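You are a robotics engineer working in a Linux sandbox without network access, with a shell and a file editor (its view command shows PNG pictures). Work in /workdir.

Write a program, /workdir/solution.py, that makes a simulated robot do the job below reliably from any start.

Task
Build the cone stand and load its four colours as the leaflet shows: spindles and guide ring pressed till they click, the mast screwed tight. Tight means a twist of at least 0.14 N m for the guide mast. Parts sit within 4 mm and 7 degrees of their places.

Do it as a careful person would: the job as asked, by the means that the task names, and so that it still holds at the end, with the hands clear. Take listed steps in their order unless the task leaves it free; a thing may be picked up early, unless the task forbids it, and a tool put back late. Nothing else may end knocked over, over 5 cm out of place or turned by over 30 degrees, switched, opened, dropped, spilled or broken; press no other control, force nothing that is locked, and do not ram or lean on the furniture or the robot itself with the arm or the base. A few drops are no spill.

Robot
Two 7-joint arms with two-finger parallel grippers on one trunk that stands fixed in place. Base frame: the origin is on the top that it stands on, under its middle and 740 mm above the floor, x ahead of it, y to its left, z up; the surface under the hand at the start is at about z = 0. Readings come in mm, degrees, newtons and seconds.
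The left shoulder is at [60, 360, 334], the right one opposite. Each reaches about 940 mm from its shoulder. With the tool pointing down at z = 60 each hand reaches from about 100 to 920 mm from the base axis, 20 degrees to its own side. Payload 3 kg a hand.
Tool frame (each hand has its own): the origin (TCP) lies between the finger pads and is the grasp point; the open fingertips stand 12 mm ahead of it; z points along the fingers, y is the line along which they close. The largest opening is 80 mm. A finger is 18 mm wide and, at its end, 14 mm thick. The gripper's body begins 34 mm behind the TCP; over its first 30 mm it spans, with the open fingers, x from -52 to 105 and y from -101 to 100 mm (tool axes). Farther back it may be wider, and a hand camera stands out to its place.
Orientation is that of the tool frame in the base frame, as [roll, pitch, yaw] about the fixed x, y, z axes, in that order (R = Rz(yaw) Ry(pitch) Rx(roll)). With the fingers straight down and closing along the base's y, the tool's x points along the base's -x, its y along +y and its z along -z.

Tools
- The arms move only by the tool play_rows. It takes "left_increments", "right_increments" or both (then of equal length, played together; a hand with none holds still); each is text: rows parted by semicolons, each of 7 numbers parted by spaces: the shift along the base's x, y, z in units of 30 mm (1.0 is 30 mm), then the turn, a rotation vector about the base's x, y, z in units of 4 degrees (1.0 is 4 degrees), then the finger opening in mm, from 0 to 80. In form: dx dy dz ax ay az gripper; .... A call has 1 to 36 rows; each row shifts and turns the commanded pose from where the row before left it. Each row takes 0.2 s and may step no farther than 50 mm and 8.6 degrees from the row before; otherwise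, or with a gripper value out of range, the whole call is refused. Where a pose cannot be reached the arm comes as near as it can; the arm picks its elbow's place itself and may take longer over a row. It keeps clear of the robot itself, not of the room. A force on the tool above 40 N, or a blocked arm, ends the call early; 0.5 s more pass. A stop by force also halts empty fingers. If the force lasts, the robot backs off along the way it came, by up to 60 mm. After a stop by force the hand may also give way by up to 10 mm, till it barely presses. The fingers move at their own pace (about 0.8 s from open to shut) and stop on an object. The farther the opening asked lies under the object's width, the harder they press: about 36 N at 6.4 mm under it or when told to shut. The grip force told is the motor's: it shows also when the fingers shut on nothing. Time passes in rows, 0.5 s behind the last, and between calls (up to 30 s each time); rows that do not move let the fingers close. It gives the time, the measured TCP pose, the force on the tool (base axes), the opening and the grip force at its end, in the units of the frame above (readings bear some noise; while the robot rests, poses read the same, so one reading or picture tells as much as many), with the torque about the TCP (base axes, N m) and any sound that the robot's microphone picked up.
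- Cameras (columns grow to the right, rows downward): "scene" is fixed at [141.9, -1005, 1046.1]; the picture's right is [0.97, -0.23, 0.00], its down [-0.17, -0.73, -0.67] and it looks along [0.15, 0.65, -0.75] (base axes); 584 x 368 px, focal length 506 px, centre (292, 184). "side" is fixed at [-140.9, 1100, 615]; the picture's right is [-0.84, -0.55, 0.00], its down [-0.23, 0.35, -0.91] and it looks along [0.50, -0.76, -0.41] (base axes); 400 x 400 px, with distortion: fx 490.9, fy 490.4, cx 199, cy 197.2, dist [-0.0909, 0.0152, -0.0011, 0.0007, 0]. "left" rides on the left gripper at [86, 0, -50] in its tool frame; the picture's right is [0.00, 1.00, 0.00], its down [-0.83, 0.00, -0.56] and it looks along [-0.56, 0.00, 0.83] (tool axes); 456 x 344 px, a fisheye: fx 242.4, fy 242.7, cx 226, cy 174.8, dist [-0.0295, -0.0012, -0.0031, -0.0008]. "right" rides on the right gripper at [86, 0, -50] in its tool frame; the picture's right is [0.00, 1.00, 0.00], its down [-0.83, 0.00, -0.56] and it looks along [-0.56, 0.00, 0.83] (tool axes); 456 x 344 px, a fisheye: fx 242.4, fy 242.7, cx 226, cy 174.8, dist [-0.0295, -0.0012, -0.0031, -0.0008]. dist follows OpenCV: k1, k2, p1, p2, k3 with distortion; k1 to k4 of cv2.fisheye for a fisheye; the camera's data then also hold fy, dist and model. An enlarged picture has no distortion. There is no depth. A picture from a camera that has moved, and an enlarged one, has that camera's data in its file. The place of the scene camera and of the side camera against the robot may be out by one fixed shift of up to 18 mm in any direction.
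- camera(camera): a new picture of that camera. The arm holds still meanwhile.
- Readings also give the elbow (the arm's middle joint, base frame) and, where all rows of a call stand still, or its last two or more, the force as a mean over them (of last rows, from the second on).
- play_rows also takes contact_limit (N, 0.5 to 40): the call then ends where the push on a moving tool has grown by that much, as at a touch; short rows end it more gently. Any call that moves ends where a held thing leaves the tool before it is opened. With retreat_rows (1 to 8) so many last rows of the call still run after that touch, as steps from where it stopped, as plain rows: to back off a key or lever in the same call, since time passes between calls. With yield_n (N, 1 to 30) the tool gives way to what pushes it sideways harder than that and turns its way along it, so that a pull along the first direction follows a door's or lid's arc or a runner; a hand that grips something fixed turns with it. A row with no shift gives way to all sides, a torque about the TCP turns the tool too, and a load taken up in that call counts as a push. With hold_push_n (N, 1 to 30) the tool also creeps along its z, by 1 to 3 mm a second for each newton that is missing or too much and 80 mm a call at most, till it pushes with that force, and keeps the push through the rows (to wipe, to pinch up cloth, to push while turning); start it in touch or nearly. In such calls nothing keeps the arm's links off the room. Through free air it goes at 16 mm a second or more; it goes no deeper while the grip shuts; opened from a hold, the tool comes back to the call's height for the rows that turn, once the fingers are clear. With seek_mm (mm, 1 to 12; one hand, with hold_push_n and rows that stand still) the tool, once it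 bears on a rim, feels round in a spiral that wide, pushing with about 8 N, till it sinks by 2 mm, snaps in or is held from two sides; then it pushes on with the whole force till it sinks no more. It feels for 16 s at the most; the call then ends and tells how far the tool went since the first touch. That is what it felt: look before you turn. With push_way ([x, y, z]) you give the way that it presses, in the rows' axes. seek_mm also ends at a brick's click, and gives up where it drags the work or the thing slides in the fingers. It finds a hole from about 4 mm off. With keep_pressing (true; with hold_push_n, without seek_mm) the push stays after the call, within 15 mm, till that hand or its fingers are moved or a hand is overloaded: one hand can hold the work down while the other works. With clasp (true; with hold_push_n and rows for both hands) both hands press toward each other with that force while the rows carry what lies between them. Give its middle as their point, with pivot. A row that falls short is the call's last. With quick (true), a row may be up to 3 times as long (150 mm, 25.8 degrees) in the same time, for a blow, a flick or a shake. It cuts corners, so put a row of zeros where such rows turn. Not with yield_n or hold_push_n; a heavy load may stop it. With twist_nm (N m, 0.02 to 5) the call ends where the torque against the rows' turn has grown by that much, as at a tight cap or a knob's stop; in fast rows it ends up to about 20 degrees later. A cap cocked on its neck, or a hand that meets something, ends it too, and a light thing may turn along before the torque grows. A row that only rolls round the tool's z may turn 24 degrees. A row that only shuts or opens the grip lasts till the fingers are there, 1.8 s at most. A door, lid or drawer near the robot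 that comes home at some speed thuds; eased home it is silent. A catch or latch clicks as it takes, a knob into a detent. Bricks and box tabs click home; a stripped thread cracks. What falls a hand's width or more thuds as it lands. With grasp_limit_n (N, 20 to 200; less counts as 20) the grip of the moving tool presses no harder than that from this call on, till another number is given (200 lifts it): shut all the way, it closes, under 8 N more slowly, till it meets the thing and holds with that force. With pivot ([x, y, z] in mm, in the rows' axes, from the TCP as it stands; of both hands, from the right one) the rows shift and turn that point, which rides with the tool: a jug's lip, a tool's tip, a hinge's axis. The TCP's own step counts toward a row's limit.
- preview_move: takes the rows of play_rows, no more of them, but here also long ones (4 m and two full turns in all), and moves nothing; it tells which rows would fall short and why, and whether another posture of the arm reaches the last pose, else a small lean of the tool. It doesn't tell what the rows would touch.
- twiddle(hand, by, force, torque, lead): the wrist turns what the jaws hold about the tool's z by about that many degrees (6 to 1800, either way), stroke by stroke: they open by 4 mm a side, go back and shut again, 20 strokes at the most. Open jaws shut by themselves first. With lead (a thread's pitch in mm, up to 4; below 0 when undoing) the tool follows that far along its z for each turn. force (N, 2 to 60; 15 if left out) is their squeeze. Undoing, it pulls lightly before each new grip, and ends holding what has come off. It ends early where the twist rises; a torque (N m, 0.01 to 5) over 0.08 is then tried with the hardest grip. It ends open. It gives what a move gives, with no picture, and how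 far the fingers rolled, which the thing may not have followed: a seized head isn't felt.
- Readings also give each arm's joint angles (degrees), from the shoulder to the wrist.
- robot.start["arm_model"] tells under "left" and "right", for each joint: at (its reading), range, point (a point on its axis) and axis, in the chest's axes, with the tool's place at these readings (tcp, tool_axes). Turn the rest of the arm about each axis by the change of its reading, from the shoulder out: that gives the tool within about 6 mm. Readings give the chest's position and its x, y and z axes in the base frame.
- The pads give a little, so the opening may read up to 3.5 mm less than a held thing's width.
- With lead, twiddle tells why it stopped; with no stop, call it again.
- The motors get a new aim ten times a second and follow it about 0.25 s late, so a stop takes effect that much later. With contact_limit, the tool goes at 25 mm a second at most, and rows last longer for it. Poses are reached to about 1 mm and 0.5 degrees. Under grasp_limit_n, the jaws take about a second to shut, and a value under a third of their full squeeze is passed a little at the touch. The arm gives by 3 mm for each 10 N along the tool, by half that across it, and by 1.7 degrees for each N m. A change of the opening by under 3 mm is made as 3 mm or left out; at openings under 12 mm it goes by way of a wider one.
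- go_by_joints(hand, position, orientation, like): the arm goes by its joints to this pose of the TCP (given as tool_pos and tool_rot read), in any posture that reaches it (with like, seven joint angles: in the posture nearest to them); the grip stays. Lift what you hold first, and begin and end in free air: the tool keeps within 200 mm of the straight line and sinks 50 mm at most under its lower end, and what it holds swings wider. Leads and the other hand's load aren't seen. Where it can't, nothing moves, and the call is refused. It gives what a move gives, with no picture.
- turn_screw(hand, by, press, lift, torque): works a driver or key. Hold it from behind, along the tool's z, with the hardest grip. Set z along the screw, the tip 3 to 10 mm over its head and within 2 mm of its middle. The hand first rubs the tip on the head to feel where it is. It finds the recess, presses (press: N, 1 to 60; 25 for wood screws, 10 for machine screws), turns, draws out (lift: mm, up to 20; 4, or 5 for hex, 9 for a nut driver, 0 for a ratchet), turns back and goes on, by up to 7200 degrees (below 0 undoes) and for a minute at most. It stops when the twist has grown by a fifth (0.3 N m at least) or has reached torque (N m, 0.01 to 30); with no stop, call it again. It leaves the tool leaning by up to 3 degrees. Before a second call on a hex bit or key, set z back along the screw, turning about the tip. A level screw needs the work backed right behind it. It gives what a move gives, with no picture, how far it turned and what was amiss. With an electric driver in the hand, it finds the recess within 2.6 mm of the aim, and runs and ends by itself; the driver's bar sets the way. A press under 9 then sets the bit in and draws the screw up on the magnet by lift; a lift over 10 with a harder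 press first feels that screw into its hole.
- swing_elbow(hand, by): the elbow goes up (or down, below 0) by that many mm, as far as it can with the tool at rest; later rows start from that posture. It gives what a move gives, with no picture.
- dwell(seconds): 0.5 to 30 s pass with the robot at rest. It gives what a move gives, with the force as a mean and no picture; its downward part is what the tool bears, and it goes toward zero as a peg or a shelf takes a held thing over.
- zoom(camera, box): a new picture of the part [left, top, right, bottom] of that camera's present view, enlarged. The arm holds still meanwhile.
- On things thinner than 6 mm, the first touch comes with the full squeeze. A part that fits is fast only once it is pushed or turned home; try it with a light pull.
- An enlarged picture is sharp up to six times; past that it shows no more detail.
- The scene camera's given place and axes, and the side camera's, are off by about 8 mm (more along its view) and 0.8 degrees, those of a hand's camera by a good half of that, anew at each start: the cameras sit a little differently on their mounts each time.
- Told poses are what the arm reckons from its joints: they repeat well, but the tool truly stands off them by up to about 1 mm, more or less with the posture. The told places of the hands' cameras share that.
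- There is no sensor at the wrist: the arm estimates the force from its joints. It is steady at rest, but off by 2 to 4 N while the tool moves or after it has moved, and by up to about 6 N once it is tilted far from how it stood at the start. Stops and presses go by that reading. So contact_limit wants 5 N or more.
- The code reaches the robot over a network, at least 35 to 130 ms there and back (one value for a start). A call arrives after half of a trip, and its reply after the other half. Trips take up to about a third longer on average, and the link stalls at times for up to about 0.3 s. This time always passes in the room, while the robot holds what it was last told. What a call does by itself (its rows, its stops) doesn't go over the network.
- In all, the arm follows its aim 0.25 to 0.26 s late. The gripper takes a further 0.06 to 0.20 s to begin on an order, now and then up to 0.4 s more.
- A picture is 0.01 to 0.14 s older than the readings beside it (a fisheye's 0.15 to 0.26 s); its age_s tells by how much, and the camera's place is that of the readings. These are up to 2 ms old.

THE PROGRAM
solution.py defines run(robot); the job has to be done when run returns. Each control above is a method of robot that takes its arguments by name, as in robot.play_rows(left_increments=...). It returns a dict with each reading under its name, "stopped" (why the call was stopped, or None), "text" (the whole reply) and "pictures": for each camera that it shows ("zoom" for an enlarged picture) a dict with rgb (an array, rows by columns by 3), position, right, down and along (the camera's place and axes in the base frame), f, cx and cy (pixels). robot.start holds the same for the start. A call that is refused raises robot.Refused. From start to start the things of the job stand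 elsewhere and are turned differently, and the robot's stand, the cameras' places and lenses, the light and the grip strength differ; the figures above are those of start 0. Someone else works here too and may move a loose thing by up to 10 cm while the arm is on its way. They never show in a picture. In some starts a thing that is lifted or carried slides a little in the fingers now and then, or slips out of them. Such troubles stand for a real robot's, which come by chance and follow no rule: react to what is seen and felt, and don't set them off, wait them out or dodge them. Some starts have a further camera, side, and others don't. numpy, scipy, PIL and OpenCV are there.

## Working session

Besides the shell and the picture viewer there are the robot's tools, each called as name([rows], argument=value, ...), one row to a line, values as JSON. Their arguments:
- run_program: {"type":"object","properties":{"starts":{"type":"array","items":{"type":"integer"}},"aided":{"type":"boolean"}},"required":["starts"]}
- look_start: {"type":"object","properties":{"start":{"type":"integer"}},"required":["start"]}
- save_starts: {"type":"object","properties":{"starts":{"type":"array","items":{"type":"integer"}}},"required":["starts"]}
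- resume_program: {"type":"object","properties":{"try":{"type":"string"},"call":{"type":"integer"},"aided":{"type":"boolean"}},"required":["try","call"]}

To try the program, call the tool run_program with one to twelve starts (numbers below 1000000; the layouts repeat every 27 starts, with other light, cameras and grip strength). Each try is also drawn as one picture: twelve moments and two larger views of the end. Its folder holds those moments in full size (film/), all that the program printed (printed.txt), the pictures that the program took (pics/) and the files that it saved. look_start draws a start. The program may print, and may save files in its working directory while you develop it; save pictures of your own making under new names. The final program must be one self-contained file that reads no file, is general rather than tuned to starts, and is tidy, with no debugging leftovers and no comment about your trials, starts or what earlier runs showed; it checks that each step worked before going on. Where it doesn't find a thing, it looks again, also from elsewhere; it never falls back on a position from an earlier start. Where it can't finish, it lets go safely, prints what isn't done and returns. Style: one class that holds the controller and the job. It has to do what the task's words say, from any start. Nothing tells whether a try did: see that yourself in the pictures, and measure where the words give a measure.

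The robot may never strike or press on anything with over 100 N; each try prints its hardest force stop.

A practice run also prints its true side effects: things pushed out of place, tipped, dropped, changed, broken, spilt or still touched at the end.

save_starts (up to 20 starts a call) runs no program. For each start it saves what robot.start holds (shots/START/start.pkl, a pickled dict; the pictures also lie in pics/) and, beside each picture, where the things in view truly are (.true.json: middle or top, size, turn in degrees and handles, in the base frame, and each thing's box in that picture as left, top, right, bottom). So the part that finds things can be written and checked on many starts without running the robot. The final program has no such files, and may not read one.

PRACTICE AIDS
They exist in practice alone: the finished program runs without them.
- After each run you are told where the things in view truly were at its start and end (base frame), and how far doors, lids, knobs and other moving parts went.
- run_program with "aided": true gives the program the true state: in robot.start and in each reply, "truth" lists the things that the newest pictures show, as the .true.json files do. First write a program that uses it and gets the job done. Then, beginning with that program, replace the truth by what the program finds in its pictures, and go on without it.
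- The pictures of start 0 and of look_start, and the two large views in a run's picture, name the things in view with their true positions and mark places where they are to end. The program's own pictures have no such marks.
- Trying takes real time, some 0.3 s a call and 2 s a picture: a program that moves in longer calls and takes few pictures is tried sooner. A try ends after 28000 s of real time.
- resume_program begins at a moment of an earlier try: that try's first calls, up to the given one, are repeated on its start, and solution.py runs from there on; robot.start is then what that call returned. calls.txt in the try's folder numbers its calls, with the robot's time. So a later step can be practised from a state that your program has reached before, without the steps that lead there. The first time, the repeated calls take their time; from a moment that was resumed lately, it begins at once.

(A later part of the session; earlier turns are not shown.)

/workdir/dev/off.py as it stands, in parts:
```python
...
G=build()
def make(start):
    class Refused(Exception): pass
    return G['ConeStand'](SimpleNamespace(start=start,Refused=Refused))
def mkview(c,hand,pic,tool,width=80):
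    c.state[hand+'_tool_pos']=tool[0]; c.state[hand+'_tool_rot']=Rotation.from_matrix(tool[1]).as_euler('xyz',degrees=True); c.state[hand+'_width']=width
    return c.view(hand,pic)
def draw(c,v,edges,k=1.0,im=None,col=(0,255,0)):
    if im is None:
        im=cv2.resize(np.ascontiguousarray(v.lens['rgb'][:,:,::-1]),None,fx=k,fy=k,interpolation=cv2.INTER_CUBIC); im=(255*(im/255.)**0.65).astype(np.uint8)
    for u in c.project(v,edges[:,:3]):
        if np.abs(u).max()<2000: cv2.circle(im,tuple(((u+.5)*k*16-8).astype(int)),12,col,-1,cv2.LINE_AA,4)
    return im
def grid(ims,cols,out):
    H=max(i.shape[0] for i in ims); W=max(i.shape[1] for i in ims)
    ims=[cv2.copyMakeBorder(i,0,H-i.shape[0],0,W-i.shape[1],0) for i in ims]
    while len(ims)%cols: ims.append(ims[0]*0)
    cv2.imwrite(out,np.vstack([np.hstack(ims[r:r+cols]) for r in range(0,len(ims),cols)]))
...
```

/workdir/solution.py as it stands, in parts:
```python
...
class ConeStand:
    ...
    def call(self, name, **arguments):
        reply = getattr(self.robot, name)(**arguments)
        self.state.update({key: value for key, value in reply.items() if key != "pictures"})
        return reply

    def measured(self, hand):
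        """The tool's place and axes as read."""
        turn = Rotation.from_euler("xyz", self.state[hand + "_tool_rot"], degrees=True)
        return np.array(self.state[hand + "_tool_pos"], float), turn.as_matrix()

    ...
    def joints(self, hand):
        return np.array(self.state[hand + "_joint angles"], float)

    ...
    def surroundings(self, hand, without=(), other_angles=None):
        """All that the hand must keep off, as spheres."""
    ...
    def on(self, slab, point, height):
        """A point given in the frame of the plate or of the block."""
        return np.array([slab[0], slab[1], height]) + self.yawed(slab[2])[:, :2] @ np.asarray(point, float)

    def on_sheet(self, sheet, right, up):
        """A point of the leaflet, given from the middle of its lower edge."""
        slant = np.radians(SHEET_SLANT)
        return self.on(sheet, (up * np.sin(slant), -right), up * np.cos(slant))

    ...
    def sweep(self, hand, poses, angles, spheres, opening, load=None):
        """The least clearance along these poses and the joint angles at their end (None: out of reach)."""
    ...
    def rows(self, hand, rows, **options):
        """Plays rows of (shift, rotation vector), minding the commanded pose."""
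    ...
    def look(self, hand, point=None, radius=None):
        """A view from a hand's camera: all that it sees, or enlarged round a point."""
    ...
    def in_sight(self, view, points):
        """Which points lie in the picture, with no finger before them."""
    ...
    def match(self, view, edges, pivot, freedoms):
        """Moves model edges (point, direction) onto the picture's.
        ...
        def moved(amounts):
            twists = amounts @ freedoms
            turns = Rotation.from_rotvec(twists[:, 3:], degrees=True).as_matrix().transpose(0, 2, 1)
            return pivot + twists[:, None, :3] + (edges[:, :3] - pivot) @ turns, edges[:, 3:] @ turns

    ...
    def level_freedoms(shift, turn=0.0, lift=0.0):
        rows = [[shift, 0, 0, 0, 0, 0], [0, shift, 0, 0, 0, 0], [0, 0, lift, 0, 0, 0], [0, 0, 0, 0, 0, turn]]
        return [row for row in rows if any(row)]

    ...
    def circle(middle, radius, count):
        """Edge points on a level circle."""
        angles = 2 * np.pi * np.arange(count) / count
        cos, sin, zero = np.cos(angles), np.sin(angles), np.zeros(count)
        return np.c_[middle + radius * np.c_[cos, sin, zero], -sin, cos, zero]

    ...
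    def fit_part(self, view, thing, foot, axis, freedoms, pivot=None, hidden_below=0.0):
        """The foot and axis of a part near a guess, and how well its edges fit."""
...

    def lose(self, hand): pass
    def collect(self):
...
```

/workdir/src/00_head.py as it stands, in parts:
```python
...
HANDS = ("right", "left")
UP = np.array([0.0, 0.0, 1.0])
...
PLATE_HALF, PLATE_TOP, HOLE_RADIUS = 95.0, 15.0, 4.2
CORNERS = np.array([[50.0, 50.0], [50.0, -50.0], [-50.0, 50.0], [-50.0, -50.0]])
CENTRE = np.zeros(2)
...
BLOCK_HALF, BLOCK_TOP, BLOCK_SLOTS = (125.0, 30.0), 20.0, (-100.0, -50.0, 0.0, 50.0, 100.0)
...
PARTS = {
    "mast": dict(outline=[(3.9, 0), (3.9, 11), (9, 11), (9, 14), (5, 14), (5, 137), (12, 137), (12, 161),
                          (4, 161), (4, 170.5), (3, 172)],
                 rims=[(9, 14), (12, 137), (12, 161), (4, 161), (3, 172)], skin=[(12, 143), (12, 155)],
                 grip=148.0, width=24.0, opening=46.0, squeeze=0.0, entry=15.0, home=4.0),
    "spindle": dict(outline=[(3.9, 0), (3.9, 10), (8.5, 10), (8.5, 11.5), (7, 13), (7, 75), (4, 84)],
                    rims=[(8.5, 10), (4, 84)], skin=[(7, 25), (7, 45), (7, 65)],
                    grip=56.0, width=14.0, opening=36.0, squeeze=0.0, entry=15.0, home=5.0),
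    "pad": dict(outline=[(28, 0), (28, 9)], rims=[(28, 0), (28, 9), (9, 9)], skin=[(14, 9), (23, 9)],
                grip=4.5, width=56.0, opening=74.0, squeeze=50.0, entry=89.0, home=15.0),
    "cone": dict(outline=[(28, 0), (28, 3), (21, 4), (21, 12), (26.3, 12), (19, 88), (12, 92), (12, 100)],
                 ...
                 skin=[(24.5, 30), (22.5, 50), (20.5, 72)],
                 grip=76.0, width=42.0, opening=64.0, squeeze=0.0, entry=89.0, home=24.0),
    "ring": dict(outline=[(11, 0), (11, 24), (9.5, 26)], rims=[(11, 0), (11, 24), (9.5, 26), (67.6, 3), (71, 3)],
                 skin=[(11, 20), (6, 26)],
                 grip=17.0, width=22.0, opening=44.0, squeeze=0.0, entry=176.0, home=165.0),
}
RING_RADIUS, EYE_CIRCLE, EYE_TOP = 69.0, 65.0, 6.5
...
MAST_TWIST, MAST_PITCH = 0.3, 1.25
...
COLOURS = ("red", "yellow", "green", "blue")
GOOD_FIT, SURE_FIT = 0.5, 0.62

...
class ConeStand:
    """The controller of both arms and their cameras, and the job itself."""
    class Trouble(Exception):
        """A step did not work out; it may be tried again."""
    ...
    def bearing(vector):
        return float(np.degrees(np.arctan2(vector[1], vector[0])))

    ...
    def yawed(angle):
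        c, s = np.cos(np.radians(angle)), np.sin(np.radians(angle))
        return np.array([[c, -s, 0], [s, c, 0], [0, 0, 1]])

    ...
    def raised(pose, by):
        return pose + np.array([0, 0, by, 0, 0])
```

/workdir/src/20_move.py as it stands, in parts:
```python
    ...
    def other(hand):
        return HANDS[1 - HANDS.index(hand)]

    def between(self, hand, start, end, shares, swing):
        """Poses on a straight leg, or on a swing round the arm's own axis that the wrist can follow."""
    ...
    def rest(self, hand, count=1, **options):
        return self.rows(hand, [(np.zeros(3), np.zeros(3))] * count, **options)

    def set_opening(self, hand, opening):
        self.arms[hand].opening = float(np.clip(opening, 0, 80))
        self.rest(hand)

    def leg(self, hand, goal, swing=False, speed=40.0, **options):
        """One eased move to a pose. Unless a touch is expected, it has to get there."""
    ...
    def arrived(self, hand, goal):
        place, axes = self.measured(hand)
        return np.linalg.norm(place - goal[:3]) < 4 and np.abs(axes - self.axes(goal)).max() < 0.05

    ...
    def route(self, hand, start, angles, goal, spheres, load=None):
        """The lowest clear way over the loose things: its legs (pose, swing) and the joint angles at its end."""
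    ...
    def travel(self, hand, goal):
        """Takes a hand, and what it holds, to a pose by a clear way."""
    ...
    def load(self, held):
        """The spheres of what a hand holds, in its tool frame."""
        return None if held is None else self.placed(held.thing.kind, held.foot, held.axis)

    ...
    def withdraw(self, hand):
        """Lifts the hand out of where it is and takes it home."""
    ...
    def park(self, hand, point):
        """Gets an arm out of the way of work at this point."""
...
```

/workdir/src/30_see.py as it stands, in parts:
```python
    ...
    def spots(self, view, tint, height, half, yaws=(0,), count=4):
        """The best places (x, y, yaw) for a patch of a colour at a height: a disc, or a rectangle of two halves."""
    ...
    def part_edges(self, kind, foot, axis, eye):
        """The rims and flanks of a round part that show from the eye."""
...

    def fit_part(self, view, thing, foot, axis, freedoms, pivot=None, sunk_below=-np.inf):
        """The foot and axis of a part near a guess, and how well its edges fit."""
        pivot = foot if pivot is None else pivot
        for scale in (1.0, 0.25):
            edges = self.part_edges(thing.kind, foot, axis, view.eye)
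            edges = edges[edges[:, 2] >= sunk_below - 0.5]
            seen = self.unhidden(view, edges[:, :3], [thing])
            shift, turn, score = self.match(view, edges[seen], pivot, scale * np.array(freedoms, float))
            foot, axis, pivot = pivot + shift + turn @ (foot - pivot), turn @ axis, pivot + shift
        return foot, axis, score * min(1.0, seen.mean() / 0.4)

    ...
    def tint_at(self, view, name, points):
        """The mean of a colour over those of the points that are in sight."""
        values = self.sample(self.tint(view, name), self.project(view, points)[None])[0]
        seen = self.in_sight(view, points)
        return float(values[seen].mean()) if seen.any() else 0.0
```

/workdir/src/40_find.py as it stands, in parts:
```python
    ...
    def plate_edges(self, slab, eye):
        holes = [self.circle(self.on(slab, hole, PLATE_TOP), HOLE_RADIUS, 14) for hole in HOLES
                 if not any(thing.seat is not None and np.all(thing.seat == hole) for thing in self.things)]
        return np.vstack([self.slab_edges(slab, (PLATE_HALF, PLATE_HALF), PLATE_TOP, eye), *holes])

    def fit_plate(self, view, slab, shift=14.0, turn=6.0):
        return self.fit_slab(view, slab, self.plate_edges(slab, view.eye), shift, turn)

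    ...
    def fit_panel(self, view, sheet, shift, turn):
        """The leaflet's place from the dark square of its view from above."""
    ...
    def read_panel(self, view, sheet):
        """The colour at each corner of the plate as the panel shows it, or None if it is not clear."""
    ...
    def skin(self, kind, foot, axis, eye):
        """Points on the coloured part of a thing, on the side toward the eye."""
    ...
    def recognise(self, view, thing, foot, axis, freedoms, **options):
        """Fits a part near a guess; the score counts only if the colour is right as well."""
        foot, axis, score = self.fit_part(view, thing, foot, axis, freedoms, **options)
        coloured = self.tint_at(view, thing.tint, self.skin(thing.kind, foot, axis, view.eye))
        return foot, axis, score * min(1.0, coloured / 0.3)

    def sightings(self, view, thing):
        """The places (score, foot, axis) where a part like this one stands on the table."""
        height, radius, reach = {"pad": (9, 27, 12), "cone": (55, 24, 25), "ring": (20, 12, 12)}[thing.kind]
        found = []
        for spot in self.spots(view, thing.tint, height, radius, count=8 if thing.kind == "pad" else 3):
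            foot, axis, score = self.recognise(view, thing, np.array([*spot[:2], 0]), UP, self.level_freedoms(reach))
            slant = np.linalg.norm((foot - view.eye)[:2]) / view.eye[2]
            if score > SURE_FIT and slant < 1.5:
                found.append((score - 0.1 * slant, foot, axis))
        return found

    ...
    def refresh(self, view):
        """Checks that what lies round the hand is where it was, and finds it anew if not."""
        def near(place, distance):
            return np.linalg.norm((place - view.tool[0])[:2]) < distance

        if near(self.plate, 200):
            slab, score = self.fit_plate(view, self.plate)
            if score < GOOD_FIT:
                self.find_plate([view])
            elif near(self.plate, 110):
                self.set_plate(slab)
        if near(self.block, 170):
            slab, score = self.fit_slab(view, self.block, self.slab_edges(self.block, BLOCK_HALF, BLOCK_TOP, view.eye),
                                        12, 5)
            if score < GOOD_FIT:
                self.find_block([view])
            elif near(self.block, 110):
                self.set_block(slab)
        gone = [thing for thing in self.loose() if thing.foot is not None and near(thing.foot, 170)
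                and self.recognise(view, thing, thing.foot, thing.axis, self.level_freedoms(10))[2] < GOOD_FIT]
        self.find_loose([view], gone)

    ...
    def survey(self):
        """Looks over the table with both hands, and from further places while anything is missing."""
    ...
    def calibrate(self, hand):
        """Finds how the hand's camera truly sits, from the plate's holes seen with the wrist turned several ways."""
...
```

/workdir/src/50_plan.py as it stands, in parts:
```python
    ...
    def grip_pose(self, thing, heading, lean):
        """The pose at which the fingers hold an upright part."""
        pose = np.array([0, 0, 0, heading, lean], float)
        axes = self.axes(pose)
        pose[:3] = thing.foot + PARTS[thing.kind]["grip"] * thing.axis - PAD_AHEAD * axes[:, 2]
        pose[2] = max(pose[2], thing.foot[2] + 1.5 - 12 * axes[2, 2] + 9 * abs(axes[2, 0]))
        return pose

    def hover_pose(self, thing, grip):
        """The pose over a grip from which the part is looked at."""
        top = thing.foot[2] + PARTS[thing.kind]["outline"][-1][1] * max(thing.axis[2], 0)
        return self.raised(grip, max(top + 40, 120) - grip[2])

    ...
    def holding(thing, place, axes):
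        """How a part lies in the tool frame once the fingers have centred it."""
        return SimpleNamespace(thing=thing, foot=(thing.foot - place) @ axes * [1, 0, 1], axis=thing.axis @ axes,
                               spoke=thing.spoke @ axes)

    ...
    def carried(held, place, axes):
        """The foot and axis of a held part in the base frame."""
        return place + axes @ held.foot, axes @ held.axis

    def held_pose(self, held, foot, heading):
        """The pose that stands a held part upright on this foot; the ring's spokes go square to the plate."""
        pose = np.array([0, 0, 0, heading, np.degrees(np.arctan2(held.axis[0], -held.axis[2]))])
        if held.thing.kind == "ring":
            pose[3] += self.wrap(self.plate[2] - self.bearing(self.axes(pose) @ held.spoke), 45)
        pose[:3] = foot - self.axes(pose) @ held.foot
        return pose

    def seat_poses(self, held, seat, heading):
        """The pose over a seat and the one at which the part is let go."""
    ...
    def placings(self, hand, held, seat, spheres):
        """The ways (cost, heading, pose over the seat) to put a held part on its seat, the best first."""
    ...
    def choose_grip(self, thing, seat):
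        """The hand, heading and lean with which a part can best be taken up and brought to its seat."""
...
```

```bash
cd /workdir; cat > src/60_job.py <<'E'

    # ------------------------------------------------------------------ taking parts up

    def fit_spokes(self, view, foot, spoke, turn):
        """The way of one of the ring's spokes near a guess, from its eight eyes."""
        ways = [self.yawed(self.bearing(spoke) + angle)[:, 0] for angle in range(0, 360, 45)]
        edges = np.vstack([self.circle(foot + EYE_CIRCLE * way + EYE_TOP * UP, radius, 12)
                           for way in ways for radius in (2, 5)])
        _, turned, score = self.match(view, edges[self.in_sight(view, edges[:, :3])], foot, self.level_freedoms(1.5, turn))
        return turned @ ways[0], score

    def look_closely(self, hand, thing):
        """Measures a part that the hand hovers over."""
        part = PARTS[thing.kind]
        sunk = BLOCK_TOP if thing.slot is not None else -np.inf
        view = self.look(hand, thing.foot + part["middle"] * thing.axis, part["frame"])
        foot, axis, score = self.recognise(view, thing, thing.foot, thing.axis, self.level_freedoms(12), sunk_below=sunk)
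        if score < GOOD_FIT:
            raise self.Trouble("the %s is not where it was" % thing.name)
        thing.foot, thing.axis = foot, axis
        if thing.kind == "ring":
            thing.spoke, score = self.fit_spokes(view, foot, thing.spoke, 24)
            if score < 0.4:
                raise self.Trouble("the ring's spokes are not clear")

    def approach(self, thing, seat):
        """Brings a hand over a part, following it if it has been moved. Returns the hand and the grip's pose."""
        for _ in range(4):
            hand, heading, lean = self.choose_grip(thing, seat)
            self.park(self.other(hand), thing.foot)
            self.arms[hand].opening = PARTS[thing.kind]["opening"]
            expected = thing.foot
            self.travel(hand, self.hover_pose(thing, self.grip_pose(thing, heading, lean)))
            self.refresh(self.look(hand))
            if np.linalg.norm(thing.foot - expected) > 14:
                continue
            self.look_closely(hand, thing)
            grip = self.grip_pose(thing, heading, lean)
            poses = self.between(hand, self.hover_pose(thing, grip), grip, (0, 0.5, 0.8, 1), False)
            if self.sweep(hand, poses, self.joints(hand), self.surroundings(hand, [thing]), self.arms[hand].opening)[0] > 0:
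                return hand, grip
            thing.failed.append((hand, grip))
        raise self.Trouble("no hand got over the %s" % thing.name)

    def pick(self, thing, seat):
        """Takes a part up; returns the hand that holds it."""
        part = PARTS[thing.kind]
        hand, grip = self.approach(thing, seat)
        thing.failed.append((hand, grip))
        self.leg(hand, self.raised(grip, self.pose(hand)[2] - grip[2] - 10))
        self.leg(hand, grip, contact_limit=12)
        if not self.arrived(hand, grip):
            raise self.Trouble("the %s hand met something on its way down to the %s" % (hand, thing.name))
        self.set_opening(hand, part["squeeze"])
        held = self.holding(thing, *self.measured(hand))
        if not self.grips(hand, thing):
            self.set_opening(hand, part["opening"])
            raise self.Trouble("the fingers missed the %s" % thing.name)
        thing.failed.pop()
        self.arms[hand].held, thing.foot, thing.slot, thing.seat = held, None, None, None
        self.leg(hand, self.raised(self.pose(hand), 30), speed=12.0)
        return hand

    def grips(self, hand, thing):
        """Whether the fingers' opening and force are those of a hold on this part."""
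        width, force = self.state[hand + "_width"], self.state[hand + "_grasp_force"]
        if thing.kind == "pad":
            return force > 1.0
        return -4.5 < width - PARTS[thing.kind]["width"] < 4.5

    def lose(self, hand):
        """Notes that the part has left the hand."""
        arm = self.arms[hand]
        if arm.held is not None:
            thing, arm.held = arm.held.thing, None
            raise self.Trouble("the %s slipped out of the %s hand" % (thing.name, hand))

    def check_hold(self, hand):
        """Looks at how the part lies in the fingers now."""
        held = self.arms[hand].held
        if not self.grips(hand, held.thing):
            self.lose(hand)
        part = PARTS[held.thing.kind]
        foot, axis = self.carried(held, *self.measured(hand))
        view = self.look(hand, foot + part["middle"] * axis, part["frame"] + 8)
        place, axes = view.tool
        freedoms = [[*(12 * axis), 0, 0, 0], [*(3 * np.cross(axes[:, 1], axis)), 0, 0, 0], [0, 0, 0, *(10 * axes[:, 1])]]
        self.note_hold(hand, self.fit_part(view, held.thing, foot, axis, freedoms, pivot=foot + part["grip"] * axis))

    # ------------------------------------------------------------------ putting parts on

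    def present(self, hand, seat):
        """Brings the held part over its seat and measures both. Returns the heading."""
        held = self.arms[hand].held
        for _ in range(3):
            spheres, here = self.surroundings(hand), (self.pose(hand), self.joints(hand))
            ways = [way for way in self.placings(hand, held, seat, spheres)[:8]
                    if self.route(hand, *here, way[2], spheres, self.load(held))[0] is not None][:1]
            if not ways:
                break
            _, heading, over = ways[0]
            self.travel(hand, over)
            self.refresh(self.look(hand))
            self.check_hold(hand)
            now = self.seat_poses(held, seat, heading)[0]
            if np.linalg.norm((now - over)[:2]) < 8 and abs(now[4] - over[4]) < 5:
                return heading
        raise self.Trouble("the %s could not be brought over its seat" % held.thing.name)

    def foot_height(self, hand):
        return self.carried(self.arms[hand].held, *self.measured(hand))[0][2]

    def lower(self, hand, seat, heading, height):
        """Lowers the held part on the seat's axis till its foot is at a height or it touches."""
        goal = self.held_pose(self.arms[hand].held, self.on(self.plate, seat, height), heading)
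        self.leg(hand, self.raised(goal, self.pose(hand)[2] - goal[2] - 4))
        self.leg(hand, goal, contact_limit=10)

    def press(self, hand, force):
        """Feels for the hole and pushes home; tells whether it clicked."""
        text = self.rest(hand, 5, hold_push_n=force, seek_mm=4, push_way=[0, 0, -1])["text"]
        return "heard" in text and any(sound in text.split("heard")[1] for sound in ("snap", "click"))

    def press_in(self, hand, seat, heading):
        thing = self.arms[hand].held.thing
        self.lower(hand, seat, heading, PARTS[thing.kind]["entry"] + 2)
        if not (self.press(hand, 25) or self.press(hand, 30)):
            raise self.Trouble("the %s did not click" % thing.name)

    def screw_in(self, hand, seat, heading):
        part = PARTS["mast"]
        self.lower(hand, seat, heading, part["entry"] + 2)
        self.press(hand, 8)
        if self.foot_height(hand) > part["entry"] - 2.5:
            raise self.Trouble("the mast did not find its hole")
        for _ in range(4):
            reply = self.call("twiddle", hand=hand, by=1800, force=15, lead=MAST_PITCH, torque=MAST_TWIST)
            self.arms[hand].aim = self.measured(hand)
            if "rose to the torque" in reply["text"]:
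                break
        if self.foot_height(hand) > part["home"] + 2:
            raise self.Trouble("the mast did not screw home")

    def slip_on(self, hand, seat, heading):
        """Puts a pad or a cone over its spindle."""
        held = self.arms[hand].held
        last = self.seat_poses(held, seat, heading)[1]
        height = self.carried(held, last[:3], self.axes(last))[0][2]
        self.lower(hand, seat, heading, height - 1)
        if self.foot_height(hand) > height + 10:
            raise self.Trouble("the %s did not go down its spindle" % held.thing.name)

    def let_go(self, hand, seat):
        """Opens the fingers round a part on its seat and lifts the hand off it."""
        arm = self.arms[hand]
        thing, arm.held = arm.held.thing, None
        part = PARTS[thing.kind]
        thing.seat, thing.foot, thing.axis = seat, self.on(self.plate, seat, part["home"]), UP
        self.set_opening(hand, part["opening"])
        pose = self.pose(hand)
        self.leg(hand, self.raised(pose, max(self.hover_pose(thing, pose)[2], 135) - pose[2]), speed=15.0)

    def check_seat(self, hand, thing):
        """Looks whether a part sits as it should."""
        part = PARTS[thing.kind]
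        view = self.look(hand, thing.foot + part["middle"] * UP, part["frame"] + 8)
        fit = self.fit_part(view, thing, thing.foot, UP, self.level_freedoms(6, lift=8), sunk_below=PLATE_TOP)
        self.note_seat(hand, thing, fit)
        thing.done = True

    def put_on(self, thing, seat):
        """One step of the leaflet, tried again where it fails."""
        put = {"mast": self.screw_in, "spindle": self.press_in, "ring": self.press_in}.get(thing.kind, self.slip_on)
        hand = self.pick(thing, seat)
        put(hand, seat, self.present(hand, seat))
        self.let_go(hand, seat)
        self.check_seat(hand, thing)

    def run(self):
        self.survey()
        for hand in HANDS[::-1]:
            self.calibrate(hand)
        parts = {kind: [thing for thing in self.things if thing.kind == kind] for kind in PARTS}
        cones = [next(cone for cone in parts["cone"] if cone.tint == colour) for colour in self.plan]
        steps = [(parts["mast"][0], CENTRE), *zip(parts["spindle"], CORNERS), *zip(parts["pad"], CORNERS),
                 *zip(cones, CORNERS), (parts["ring"][0], CENTRE)]
        for thing, seat in steps:
            self.put_on(thing, seat)
        for hand in HANDS:
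            if self.arms[hand].facing is None:
                self.withdraw(hand)


def run(robot):
    ConeStand(robot).run()
E
python - <<'E'
s=open('/workdir/src/00_head.py').read()
for g,m,f in (("grip=148.0",130,55),("grip=56.0",42,52),("grip=4.5",5,48),("grip=76.0",50,72),("grip=17.0",8,85)):
    s=s.replace(g,"middle=%d, frame=%d, %s"%(m,f,g))
open('/workdir/src/00_head.py','w').write(s)
s=open('/workdir/src/20_move.py').read()
a=s.index("    def lose(self"); s=s[:a].rstrip()+"\n" if 'def lose' in s else s
open('/workdir/src/20_move.py','w').write(s)
E
tail -5 src/20_move.py
cat > dev/hooks.py <<'E'


# ======== development hooks ========
import pickle as _pk, traceback as _tb, time as _time
np.set_printoptions(precision=1, suppress=True, linewidth=200)
_LOG = []; _VIEWS = []; _N = [0]
def _log(*a):
    _LOG.append('%3d ' % _N[0] + ' '.join(str(x) for x in a))
_call = ConeStand.call
def _call2(self, name, **k):
    _N[0] += 1
    r = _call(self, name, **k)
    t = r['text']
    extra = [l for l in t.split('\n') if any(w in l for w in ('heard', 'stopped', 'out of reach', 'went since', 'rolled', 'fall'))]
    h = k.get('hand') or ('left' if 'left_increments' in k else 'right')
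    if extra or name == 'twiddle':
        _log('  !', name, h, 't=%.0f' % r['t'], np.array(r[h + '_tool_pos']), 'F', r[h + '_contact_force'], 'T', r[h + '_wrist_torque'], 'w', r[h + '_width'], r[h + '_grasp_force'], ' | '.join(extra)[:330])
    return r
ConeStand.call = _call2
_look = ConeStand.look
def _look2(self, hand, point=None, radius=None):
    v = _look(self, hand, point, radius)
    import copy
    held = self.arms[hand].held
    _VIEWS.append(dict(n=_N[0], hand=hand, pic=v.lens, tool=v.tool, width=v.opening, truth=self.state.get('truth'), tag=_tb.extract_stack()[-2].name,
                       snap=copy.deepcopy(dict(things=self.things, plate=self.plate, block=self.block, sheet=self.sheet, held=held,
                                               err=self.arms[hand].camera_error, white=self.arms[hand].white))))
    return v
ConeStand.look = _look2
_TN = {'mast': 'guide mast', 'spindle': 'cone spindle', 'pad': 'felt pad', 'cone': 'embroidery cone', 'ring': 'guide ring'}
def _true(self, thing, foot, axis):
    T = [t for t in (self.state.get('truth') or []) if _TN[thing.kind] in t['name']]
    if not T: return ''
    mid = foot + axis * PARTS[thing.kind]['outline'][-1][1] / 2
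    t = min(T, key=lambda t: np.linalg.norm(mid - t['centre']))
    return 'true-est %s tilt %s' % (t['centre'] - mid, t['tilt'])
def _wrap(name, after=None):
    f = getattr(ConeStand, name)
    def g(self, *a, **k):
        try:
            r = f(self, *a, **k)
        except ConeStand.Trouble as e:
            if not getattr(e, 'seen', 0): e.seen = 1; _log('TROUBLE', name, e)
            raise
        if after: after(self, r, *a, **k)
        return r
    setattr(ConeStand, name, g)
_wrap('survey', lambda s, r: _log('survey', s.plate, s.block, s.sheet, s.plan, [t.name for t in s.things if t.foot is None]))
_wrap('calibrate', lambda s, r, h: _log('cal', h, s.arms[h].camera_error, s.plate))
_wrap('choose_grip', lambda s, r, t, *a, **k: _log('GRIP', t.name, t.foot, r[0], np.array(r[1:3], float)))
_wrap('look_closely', lambda s, r, h, t: _log('  close', t.foot, _true(s, t, t.foot, t.axis)))
_wrap('pick', lambda s, r, t, *a, **k: _log('  picked', s.state[r + '_width'], s.state[r + '_grasp_force']))
_wrap('set_plate', lambda s, r, p: _log('  plate', p) if s.plan else None)
def _nh(self, hand, fit):
    held = self.arms[hand].held; place, axes = self.measured(hand); foot, axis = self.carried(held, place, axes)
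    _log('  hold fit', (fit[0] - foot) @ axes, 'tilt %.1f' % np.degrees(np.cross(axis, fit[1]) @ axes[:, 1]), '%.2f' % fit[2], _true(self, held.thing, foot, axis), 'w', self.state[hand + '_width'], self.state[hand + '_grasp_force'])
ConeStand.note_hold = _nh
ConeStand.note_seat = lambda s, h, t, fit: _log('  seat fit', fit[0] - t.foot, '%.2f' % fit[2], _true(s, t, t.foot, t.axis))
def run(robot):
    c = ConeStand(robot); t0 = _time.process_time()
    try:
        c.run()
    except Exception:
        _log(_tb.format_exc()); print(_tb.format_exc()[-400:])
    _log('cpu', _time.process_time() - t0)
    open('log.txt', 'w').write('\n'.join(_LOG) + '\n')
    _pk.dump(dict(views=_VIEWS, start={k: v for k, v in robot.start.items()}), open('data.pkl', 'wb'))
    print('\n'.join(l for l in _LOG if 'TROUBLE' in l)[-600:])
E
cat > dev/mk.sh <<'E'
cd /workdir; cat src/*.py dev/hooks.py > solution.py; python -m py_compile solution.py && echo built
E
sh dev/mk.sh
```

```text
        if arm.facing is not None:
            pose = self.home(hand, 75)
            self.by_joints(hand, self.solve(hand, pose), pose[:3], self.axes(pose))
            arm.facing = None

built
Traceback (most recent call last):
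  File "<stdin>", line 6, in <module>
ValueError: substring not found
```

run_program(starts=[1], aided=true)

```text
start 1: the program ran to its end; ended at 211 s after 103 calls; force stops 0; side effects: cones mast is still touched; picture: runs/016_start1/film.png
truly, at the start (base frame, mm): cone stand base middle [326.0, 19.0, 8.0], turned -71.0 degrees; felt pad middle [298.0, 281.0, 5.0], turned -91.0 degrees; red embroidery cone middle [412.0, -185.0, 50.0], turned -106.0 degrees; felt pad middle [278.0, 355.0, 5.0], turned -92.0 degrees; yellow embroidery cone middle [190.0, -255.0, 50.0], turned -71.0 degrees; felt pad middle [414.0, 297.0, 5.0], turned -56.0 degrees; green embroidery cone middle [401.0, -272.0, 50.0], turned -78.0 degrees; felt pad middle [381.0, 422.0, 5.0], turned -76.0 degrees; blue embroidery cone middle [284.0, -209.0, 50.0], turned -93.0 degrees; cone spindle middle [222.0, 191.0, 52.0], turned -91.0 degrees; cone spindle middle [272.0, 191.0, 52.0], turned -91.0 degrees; cone spindle middle [322.0, 190.0, 52.0], turned -91.0 degrees; cone spindle middle [372.0, 189.0, 52.0], turned -91.0 degrees; guide mast middle [422.0, 188.0, 95.0], turned -91.0 degrees; guide ring middle [273.0, -391.0, 13.0], turned -92.0 degrees; cone stand leaflet middle [592.0, -13.0, 133.0], turned -99.0 degrees
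truly, at the end (base frame, mm): cone stand base middle [326.0, 19.0, 8.0], turned -71.0 degrees; felt pad middle [298.0, 281.0, 5.0], turned -91.0 degrees; red embroidery cone middle [412.0, -185.0, 50.0], turned -106.0 degrees; felt pad middle [278.0, 355.0, 5.0], turned -92.0 degrees; yellow embroidery cone middle [190.0, -255.0, 50.0], turned -71.0 degrees; felt pad middle [414.0, 297.0, 5.0], turned -56.0 degrees; green embroidery cone middle [401.0, -272.0, 50.0], turned -78.0 degrees; felt pad middle [381.0, 422.0, 5.0], turned -76.0 degrees; blue embroidery cone middle [284.0, -209.0, 50.0], turned -93.0 degrees; cone spindle middle [222.0, 191.0, 52.0], turned -91.0 degrees; cone spindle middle [272.0, 191.0, 52.0], turned -91.0 degrees; cone spindle middle [322.0, 190.0, 52.0], turned -91.0 degrees; cone spindle middle [372.0, 189.0, 52.0], turned -91.0 degrees; guide mast middle [326.0, 19.0, 101.0], turned -101.0 degrees; guide ring middle [273.0, -391.0, 13.0], turned -92.0 degrees; spindle block middle [322.0, 190.0, 10.0], turned -91.0 degrees
~^^
  File "solution.py", line 1315, in run
    self.put_on(thing, seat)
    ~~~~~~~~~~~^^^^^^^^^^^^^
  File "solution.py", line 1302, in put_on
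    put(hand, seat, self.present(hand, seat))
    ~~~^^^^^^^^^^^^^^^^^^^^^^^^^^^^^^^^^^^^^^
  File "solution.py", line 1262, in screw_in
    raise self.Trouble("the mast did not find its hole")
<run_path>.ConeStand.Trouble: the mast did not find its hole
```

```bash
cd /workdir; cat $(ls -d runs/* | tail -1)/log.txt | cut -c1-330
```

```text
 24 survey [325.6  24.6  18.9] [319.9 192.7  -0.7] [492.6  11.3  -7.1] ['red', 'yellow', 'green', 'blue'] ['guide ring']
 53   plate [326.   18.1  18.6]
 53 cal left [ 0.3 -4.4 -4.4 -0.2  0.1  0.5] [326.   18.1  18.6]
 85   plate [325.9  18.4  18.7]
 85 cal right [ 0.7 -1.7  0.6 -0.4  0.  -0.2] [325.9  18.4  18.7]
 85 GRIP guide mast [419.9 191.5   9. ] right [239.3   0. ]
 90   close [422.5 188.    9. ] true-est [-0.5  0.   0. ] tilt 0
 94   picked 23.4 28.1
 99   plate [326.1  17.6  18.7]
100   hold fit [-0.2 -0.  -0.1] tilt 0.3 0.64 true-est [-0.2  0.2  0.6] tilt 1 w 23.4 27.4
103   ! play_rows right t=211 [326.8  19.  166.2] F [-0.1, 0.6, 8.8] T [-0.31, 0.38, 0.11] w 23.4 27.9 the right tool went since the first touch: [0.5, 1.2, -1.5]
103 Traceback (most recent call last):
  File "solution.py", line 1384, in run
    c.run()
    ~~~~~^^
  File "solution.py", line 1315, in run
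    self.put_on(thing, seat)
    ~~~~~~~~~~~^^^^^^^^^^^^^
  File "solution.py", line 1302, in put_on
    put(hand, seat, self.present(hand, seat))
    ~~~^^^^^^^^^^^^^^^^^^^^^^^^^^^^^^^^^^^^^^
  File "solution.py", line 1262, in screw_in
    raise self.Trouble("the mast did not find its hole")
<run_path>.ConeStand.Trouble: the mast did not find its hole

103 cpu 24.503373178
```

```bash
cd /workdir; wc -l src/*.py; tail -8 runs/016_start1/calls.txt; grep -n "first touch" runs/0*/printed.txt | cut -c1-420 | head -8; sed -n 1,12p runs/016_start1/calls.txt | tr '\n' ';'
```

```text
  130 src/00_head.py
  209 src/10_arm.py
  208 src/20_move.py
  234 src/30_see.py
  244 src/40_find.py
  102 src/50_plan.py
  195 src/60_job.py
 1322 total
96 187.3 s play_rows
97 188.9 s play_rows
98 190.2 s dwell
99 190.3 s camera
100 190.7 s zoom
101 191.9 s play_rows
102 193.6 s play_rows
103 211.0 s play_rows
runs/006_start0/printed.txt:8:by(0, 0, 0)(0, 0, 0) r t 42.5 [363.3  10.8 157.8] [179.9, 0.0, -174.8] F [-2.1, 1.1, -0.8] T [-0.08, -0.18, 0.17] w 23.5 36.4 J [ 73   6 -22 141   4  33  43] the right tool went since the first touch: [0.0, -0.2, 0.0] | stopped in row 5 (right hand): it sank and bears again, or is held from two sides; the commanded pose is now the measured one
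runs/008_start0/printed.txt:2:by(0, 0, 0)(0, 0, 0) r t 180.9 [407.9  64.8  64.1] [179.7, -1.4, -175.1] F [1.1, 2.5, -1.1] T [-0.14, 0.09, 0.24] w 13.3 37.1 J [ 35  28  14 126 -12  28  53] the right tool went since the first touch: [-1.5, -0.6, -2.5] | heard: snap | stopped in row 5 (right hand): it sank and bears again, or is held from two sides; the commanded pose is now the measured one
runs/008_start0/printed.txt:4:by(0, 0, 0)(0, 0, 0) r t 202.6 [417.  -34.8  64.7] [179.8, 0.0, -174.6] F [0.3, 3.3, -1.4] T [-0.41, -0.1, 0.06] w 13.3 36.7 J [ 30  20  11 140 -10  20  44] the right tool went since the first touch: [-2.2, -0.6, -10.6] | heard: snap | stopped in row 5 (right hand): it sank and bears again, or is held from two sides; the commanded pose is now the measured one
runs/008_start0/printed.txt:6:by(0, 0, 0)(0, 0, 0) r t 224.9 [318.4 -43.7  64.4] [-180.0, 0.0, -174.7] F [-2.3, 1.5, -3.1] T [-0.11, -0.08, 0.2] w 13.3 35.6 J [ 33  13  15 153 -14  14  56] the right tool went since the first touch: [0.8, -3.2, -10.7] | heard: snap | stopped in row 5 (right hand): it sank and bears again, or is held from two sides; the commanded pose is now the measured one
runs/008_start0/printed.txt:8:by(0, 0, 0)(0, 0, 0) r t 246.5 [309.1  55.8  64.5] [179.8, 0.3, -174.9] F [-0.8, 1.6, -0.9] T [-0.26, 0.04, 0.21] w 13.3 36.3 J [ 37  21  19 139 -19  21  68] the right tool went since the first touch: [2.6, 0.3, -10.6] | heard: snap | stopped in row 5 (right hand): it sank and bears again, or is held from two sides; the commanded pose is now the measured one
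1 2.0 s play_rows;2 3.6 s play_rows;3 5.4 s play_rows;4 7.8 s play_rows;5 9.1 s dwell;6 9.2 s camera;7 9.3 s camera;8 15.6 s zoom;9 24.2 s play_rows;10 26.1 s play_rows;11 27.4 s dwell;12 27.4 s camera;
```

View /workdir/runs/016_start1/film.png

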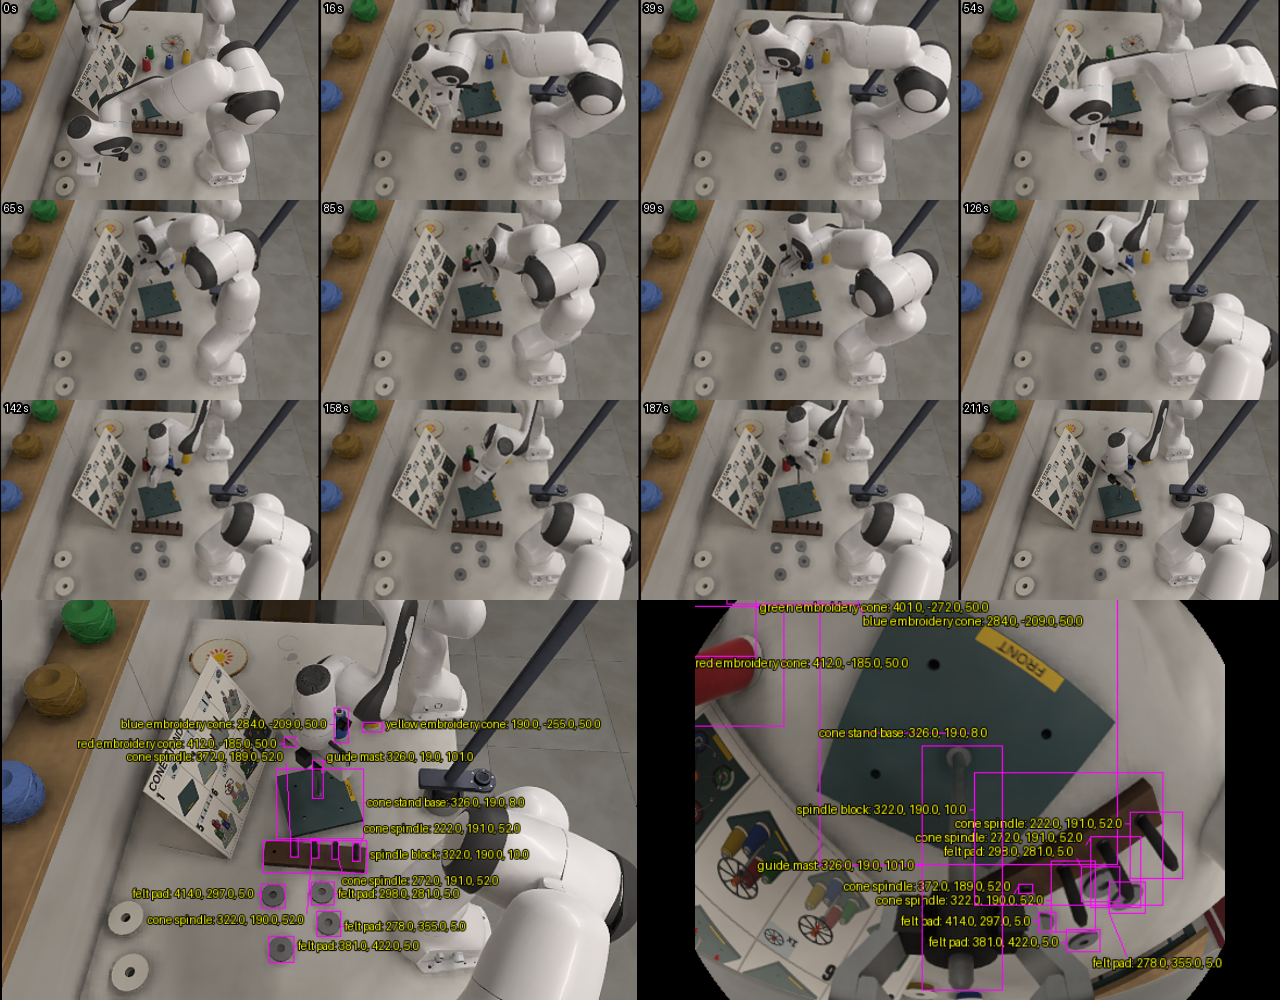

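```bash
cd /workdir/dev; cat >> off.py <<'E'
def loadrun(r):
    r=sorted(glob.glob('/workdir/runs/%s*'%r))[0]
    d=pickle.load(open(r+'/data.pkl','rb')); return d
def restore(d,e,c=None):
    import copy
    c=c or make(d['start']); s=copy.deepcopy(e['snap']); h=e['hand']
    c.things,c.plate,c.block,c.sheet=s['things'],s['plate'],s['block'],s['sheet']
    for a in c.arms.values(): a.held=None
    c.arms[h].held=s['held']; c.arms[h].camera_error=s['err']; c.arms[h].white=s['white']
    return c,mkview(c,h,e['pic'],e['tool'],e['width'])
def at(d,n): return [e for e in d['views'] if e['n']==n][0]
np.set_printoptions(precision=2,suppress=True,linewidth=160)
E
cat > t6.py <<'E'
from off import *
d=loadrun('016_start1'); print([(e['n'],e['tag']) for e in d['views']])
ims=[]
c,v=restore(d,at(d,6)); th=c.things[-1]
for sp in c.spots(v,'orange',20,12,count=3):
    f,a,s=c.fit_part(v,th,np.array([*sp[:2],0]),UP,c.level_freedoms(12)); print(sp,f,s,c.tint_at(v,'orange',c.skin('ring',f,a,v.eye)))
    if not ims: ims.append(draw(c,v,c.part_edges('ring',f,a,v.eye),4)[100:650,300:850])
c,v=restore(d,at(d,99)); ims.append(draw(c,v,c.plate_edges(c.fit_plate(v,c.plate)[0],v.eye),1.6))
c,v=restore(d,at(d,100)); ims.append(draw(c,v,c.part_edges('mast',*c.carried(c.arms['right'].held,*v.tool),v.eye),1.2))
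grid(ims,3,'a.png')
E
python t6.py
```

```text
[(6, 'survey'), (7, 'survey'), (8, 'read_leaflet'), (12, 'survey'), (13, 'survey'), (14, 'read_leaflet'), (18, 'survey'), (19, 'survey'), (23, 'survey'), (24, 'survey'), (32, 'sight_holes'), (37, 'sight_holes'), (42, 'sight_holes'), (47, 'sight_holes'), (53, 'sight_holes'), (64, 'sight_holes'), (69, 'sight_holes'), (74, 'sight_holes'), (79, 'sight_holes'), (85, 'sight_holes'), (89, 'approach'), (90, 'look_closely'), (99, 'present'), (100, 'check_hold')]
[ 272. -394.    0.] [ 273.5  -394.08    0.  ] 0.579219723353333 0.7926772236824036
[580. 164.   0.] [573.13 161.56   0.  ] 0.36733079041342287 0.16978318989276886
[ 522. -146.    0.] [ 525.31 -141.58    0.  ] 0.48197718313226146 0.2386881560087204
```

View /workdir/dev/a.png

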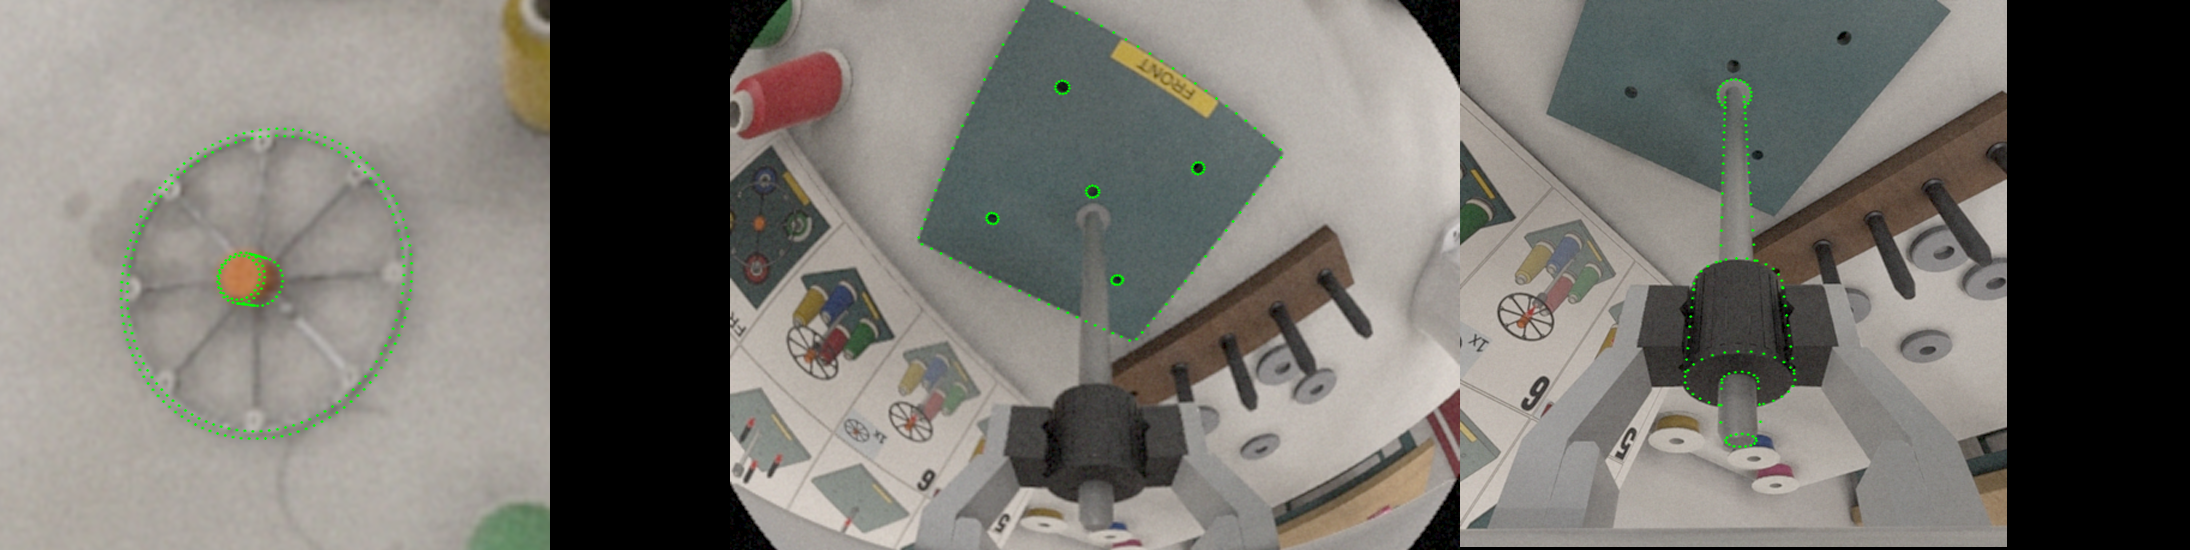

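```bash
cd /workdir; python - <<'E'
s=open('src/00_head.py').read()
s=s.replace("GOOD_FIT, SURE_FIT = 0.5, 0.62","GOOD_FIT = 0.5")
for g,v in (("middle=130",0.5),("middle=42",0.45),("middle=5,",0.6),("middle=50",0.58),("middle=8,",0.42)):
    s=s.replace(g,"sure=%s, %s"%(v,g))
open('src/00_head.py','w').write(s)
s=open('src/40_find.py').read()
s=s.replace("score > SURE_FIT and","score > PARTS[thing.kind][\"sure\"] and")
s=s.replace("""                and self.recognise(view, thing, thing.foot, thing.axis, self.level_freedoms(10))[2] < GOOD_FIT]""",
"""                and self.recognise(view, thing, thing.foot, thing.axis, self.level_freedoms(10))[2]
                < PARTS[thing.kind]["sure"]]""")
open('src/40_find.py','w').write(s)
s=open('src/60_job.py').read()
s=s.replace('''        if score < GOOD_FIT:
            raise self.Trouble("the %s is not where''','''        if score < 0.9 * part["sure"]:
            raise self.Trouble("the %s is not where''')
s=s.replace('''    def foot_height(self''','''    def sight_pin(self, hand, seat):
        """Measures a held pin's tip and its hole in one picture. Returns the hole's middle."""
        held, hole = self.arms[hand].held, self.on(self.plate, seat, PLATE_TOP)
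        foot, axis = self.carried(held, *self.measured(hand))
        view = self.look(hand, (foot + hole) / 2 + 8 * UP, 26)
        shift, _, score = self.match(view, self.circle(hole, HOLE_RADIUS, 32), hole, self.level_freedoms(4))
        tip, _, fit = self.fit_part(view, held.thing, foot, axis, self.level_freedoms(3), least_shown=0.15)
        if min(score, fit) < GOOD_FIT:
            raise self.Trouble("the %s's tip or its hole is not clear" % held.thing.name)
        held.foot = (tip - view.tool[0]) @ view.tool[1]
        self.note("pin", shift, score, tip - foot, fit)
        return hole + shift

    def centre_foot(self, hand, point):
        """Trims the hand's place till the held part's foot is over a point."""
        for _ in range(5):
            miss = (point - self.carried(self.arms[hand].held, *self.measured(hand))[0]) * [1, 1, 0]
            if np.linalg.norm(miss) < 0.25:
                break
            self.rows(hand, [(miss, np.zeros(3))])

    def foot_height(self''')
open('src/60_job.py','w').write(s)
s=open('src/30_see.py').read()
s=s.replace("pivot=None, sunk_below=-np.inf):","pivot=None, sunk_below=-np.inf, least_shown=0.4):").replace("seen.mean() / 0.4)","seen.mean() / least_shown)")
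open('src/30_see.py','w').write(s)
s=open('dev/hooks.py').read()
s=s.replace("ConeStand.note_hold = _nh","ConeStand.note_hold = _nh\nConeStand.note = lambda s, *a: _log('  ', *[np.round(x, 2).tolist() if not isinstance(x, str) else x for x in a])")
open('dev/hooks.py','w').write(s)
E
cat > dev/exp1.py <<'E'

def _peck(self, hand, seat, heading):
    hole = self.sight_pin(hand, seat); held = self.arms[hand].held
    self.leg(hand, self.held_pose(held, hole + 2 * UP, heading))
    for off in [(0, 0), (.6, 0), (1.2, 0), (1.8, 0), (-.6, 0), (-1.2, 0), (-1.8, 0), (0, .6), (0, 1.2), (0, 1.8), (0, -.6), (0, -1.2), (0, -1.8), (0, 0)]:
        self.centre_foot(hand, hole + [*off, 0])
        a = self.carried(held, *self.measured(hand))[0] - hole
        self.rows(hand, [(-1.0 * UP, np.zeros(3))] * 6, contact_limit=6)
        b = self.carried(held, *self.measured(hand))[0] - hole
        self.note('peck', off, a, b, self.state[hand + '_contact_force'])
        self.rows(hand, [((2 - b[2]) * UP, np.zeros(3))])
    self.centre_foot(hand, hole)
_si, _pi = ConeStand.screw_in, ConeStand.press_in
def _si2(self, hand, seat, heading):
    _peck(self, hand, seat, heading); self.lower = lambda *a: None; _si(self, hand, seat, heading); del self.lower
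def _pi2(self, hand, seat, heading):
    if self.arms[hand].held.thing.kind == 'spindle' and seat[0] > 0 and seat[1] > 0: _peck(self, hand, seat, heading)
    _pi(self, hand, seat, heading)
ConeStand.screw_in, ConeStand.press_in = _si2, _pi2
E
cat src/*.py dev/hooks.py dev/exp1.py > solution.py; cd dev; cat > t7.py <<'E'
from off import *
d=loadrun('016_start1'); ims=[]
for n in (8,14):
    c,v=restore(d,at(d,n)); sh=at(d,99)['snap']['sheet']; s2,sc=c.fit_panel(v,sh,15,8); print(s2,sc,c.read_panel(v,s2))
    ring = np.vstack([c.circle(np.zeros(3), radius, 16)[:, :2] for radius in (6.5, 8, 9.5)])
    P=[np.array([c.on_sheet(s2,*p) for p in G['PANEL_MIDDLE']+G['PANEL_SCALE']*np.array([-y,x])+ring]) for x,y in G['CORNERS']]
    print(np.array([[c.tint_at(v,k,p) for k in G['COLOURS']] for p in P]))
    F=np.array([c.on_sheet(s2, *(G['PANEL_MIDDLE'] + [x, 3.5 - 45.5])) for x in range(-14, 15, 2)]); print(c.tint_at(v,'yellow',F))
    ims.append(draw(c,v,np.vstack(P+[F]),1.4))
grid(ims,2,'a.png')
E
python t7.py
```

```text
[492.65  11.31  -7.14] 0.0 None
[[0. 0. 0. 0.]
 [0. 0. 0. 0.]
 [0. 0. 0. 0.]
 [0. 0. 0. 0.]]
0.0
[492.65  11.31  -7.14] 0.905017175822071 ['red', 'yellow', 'green', 'blue']
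[[0.6  0.   0.   0.  ]
 [0.   0.79 0.   0.  ]
 [0.   0.   0.33 0.  ]
 [0.   0.   0.   0.48]]
1.0
```

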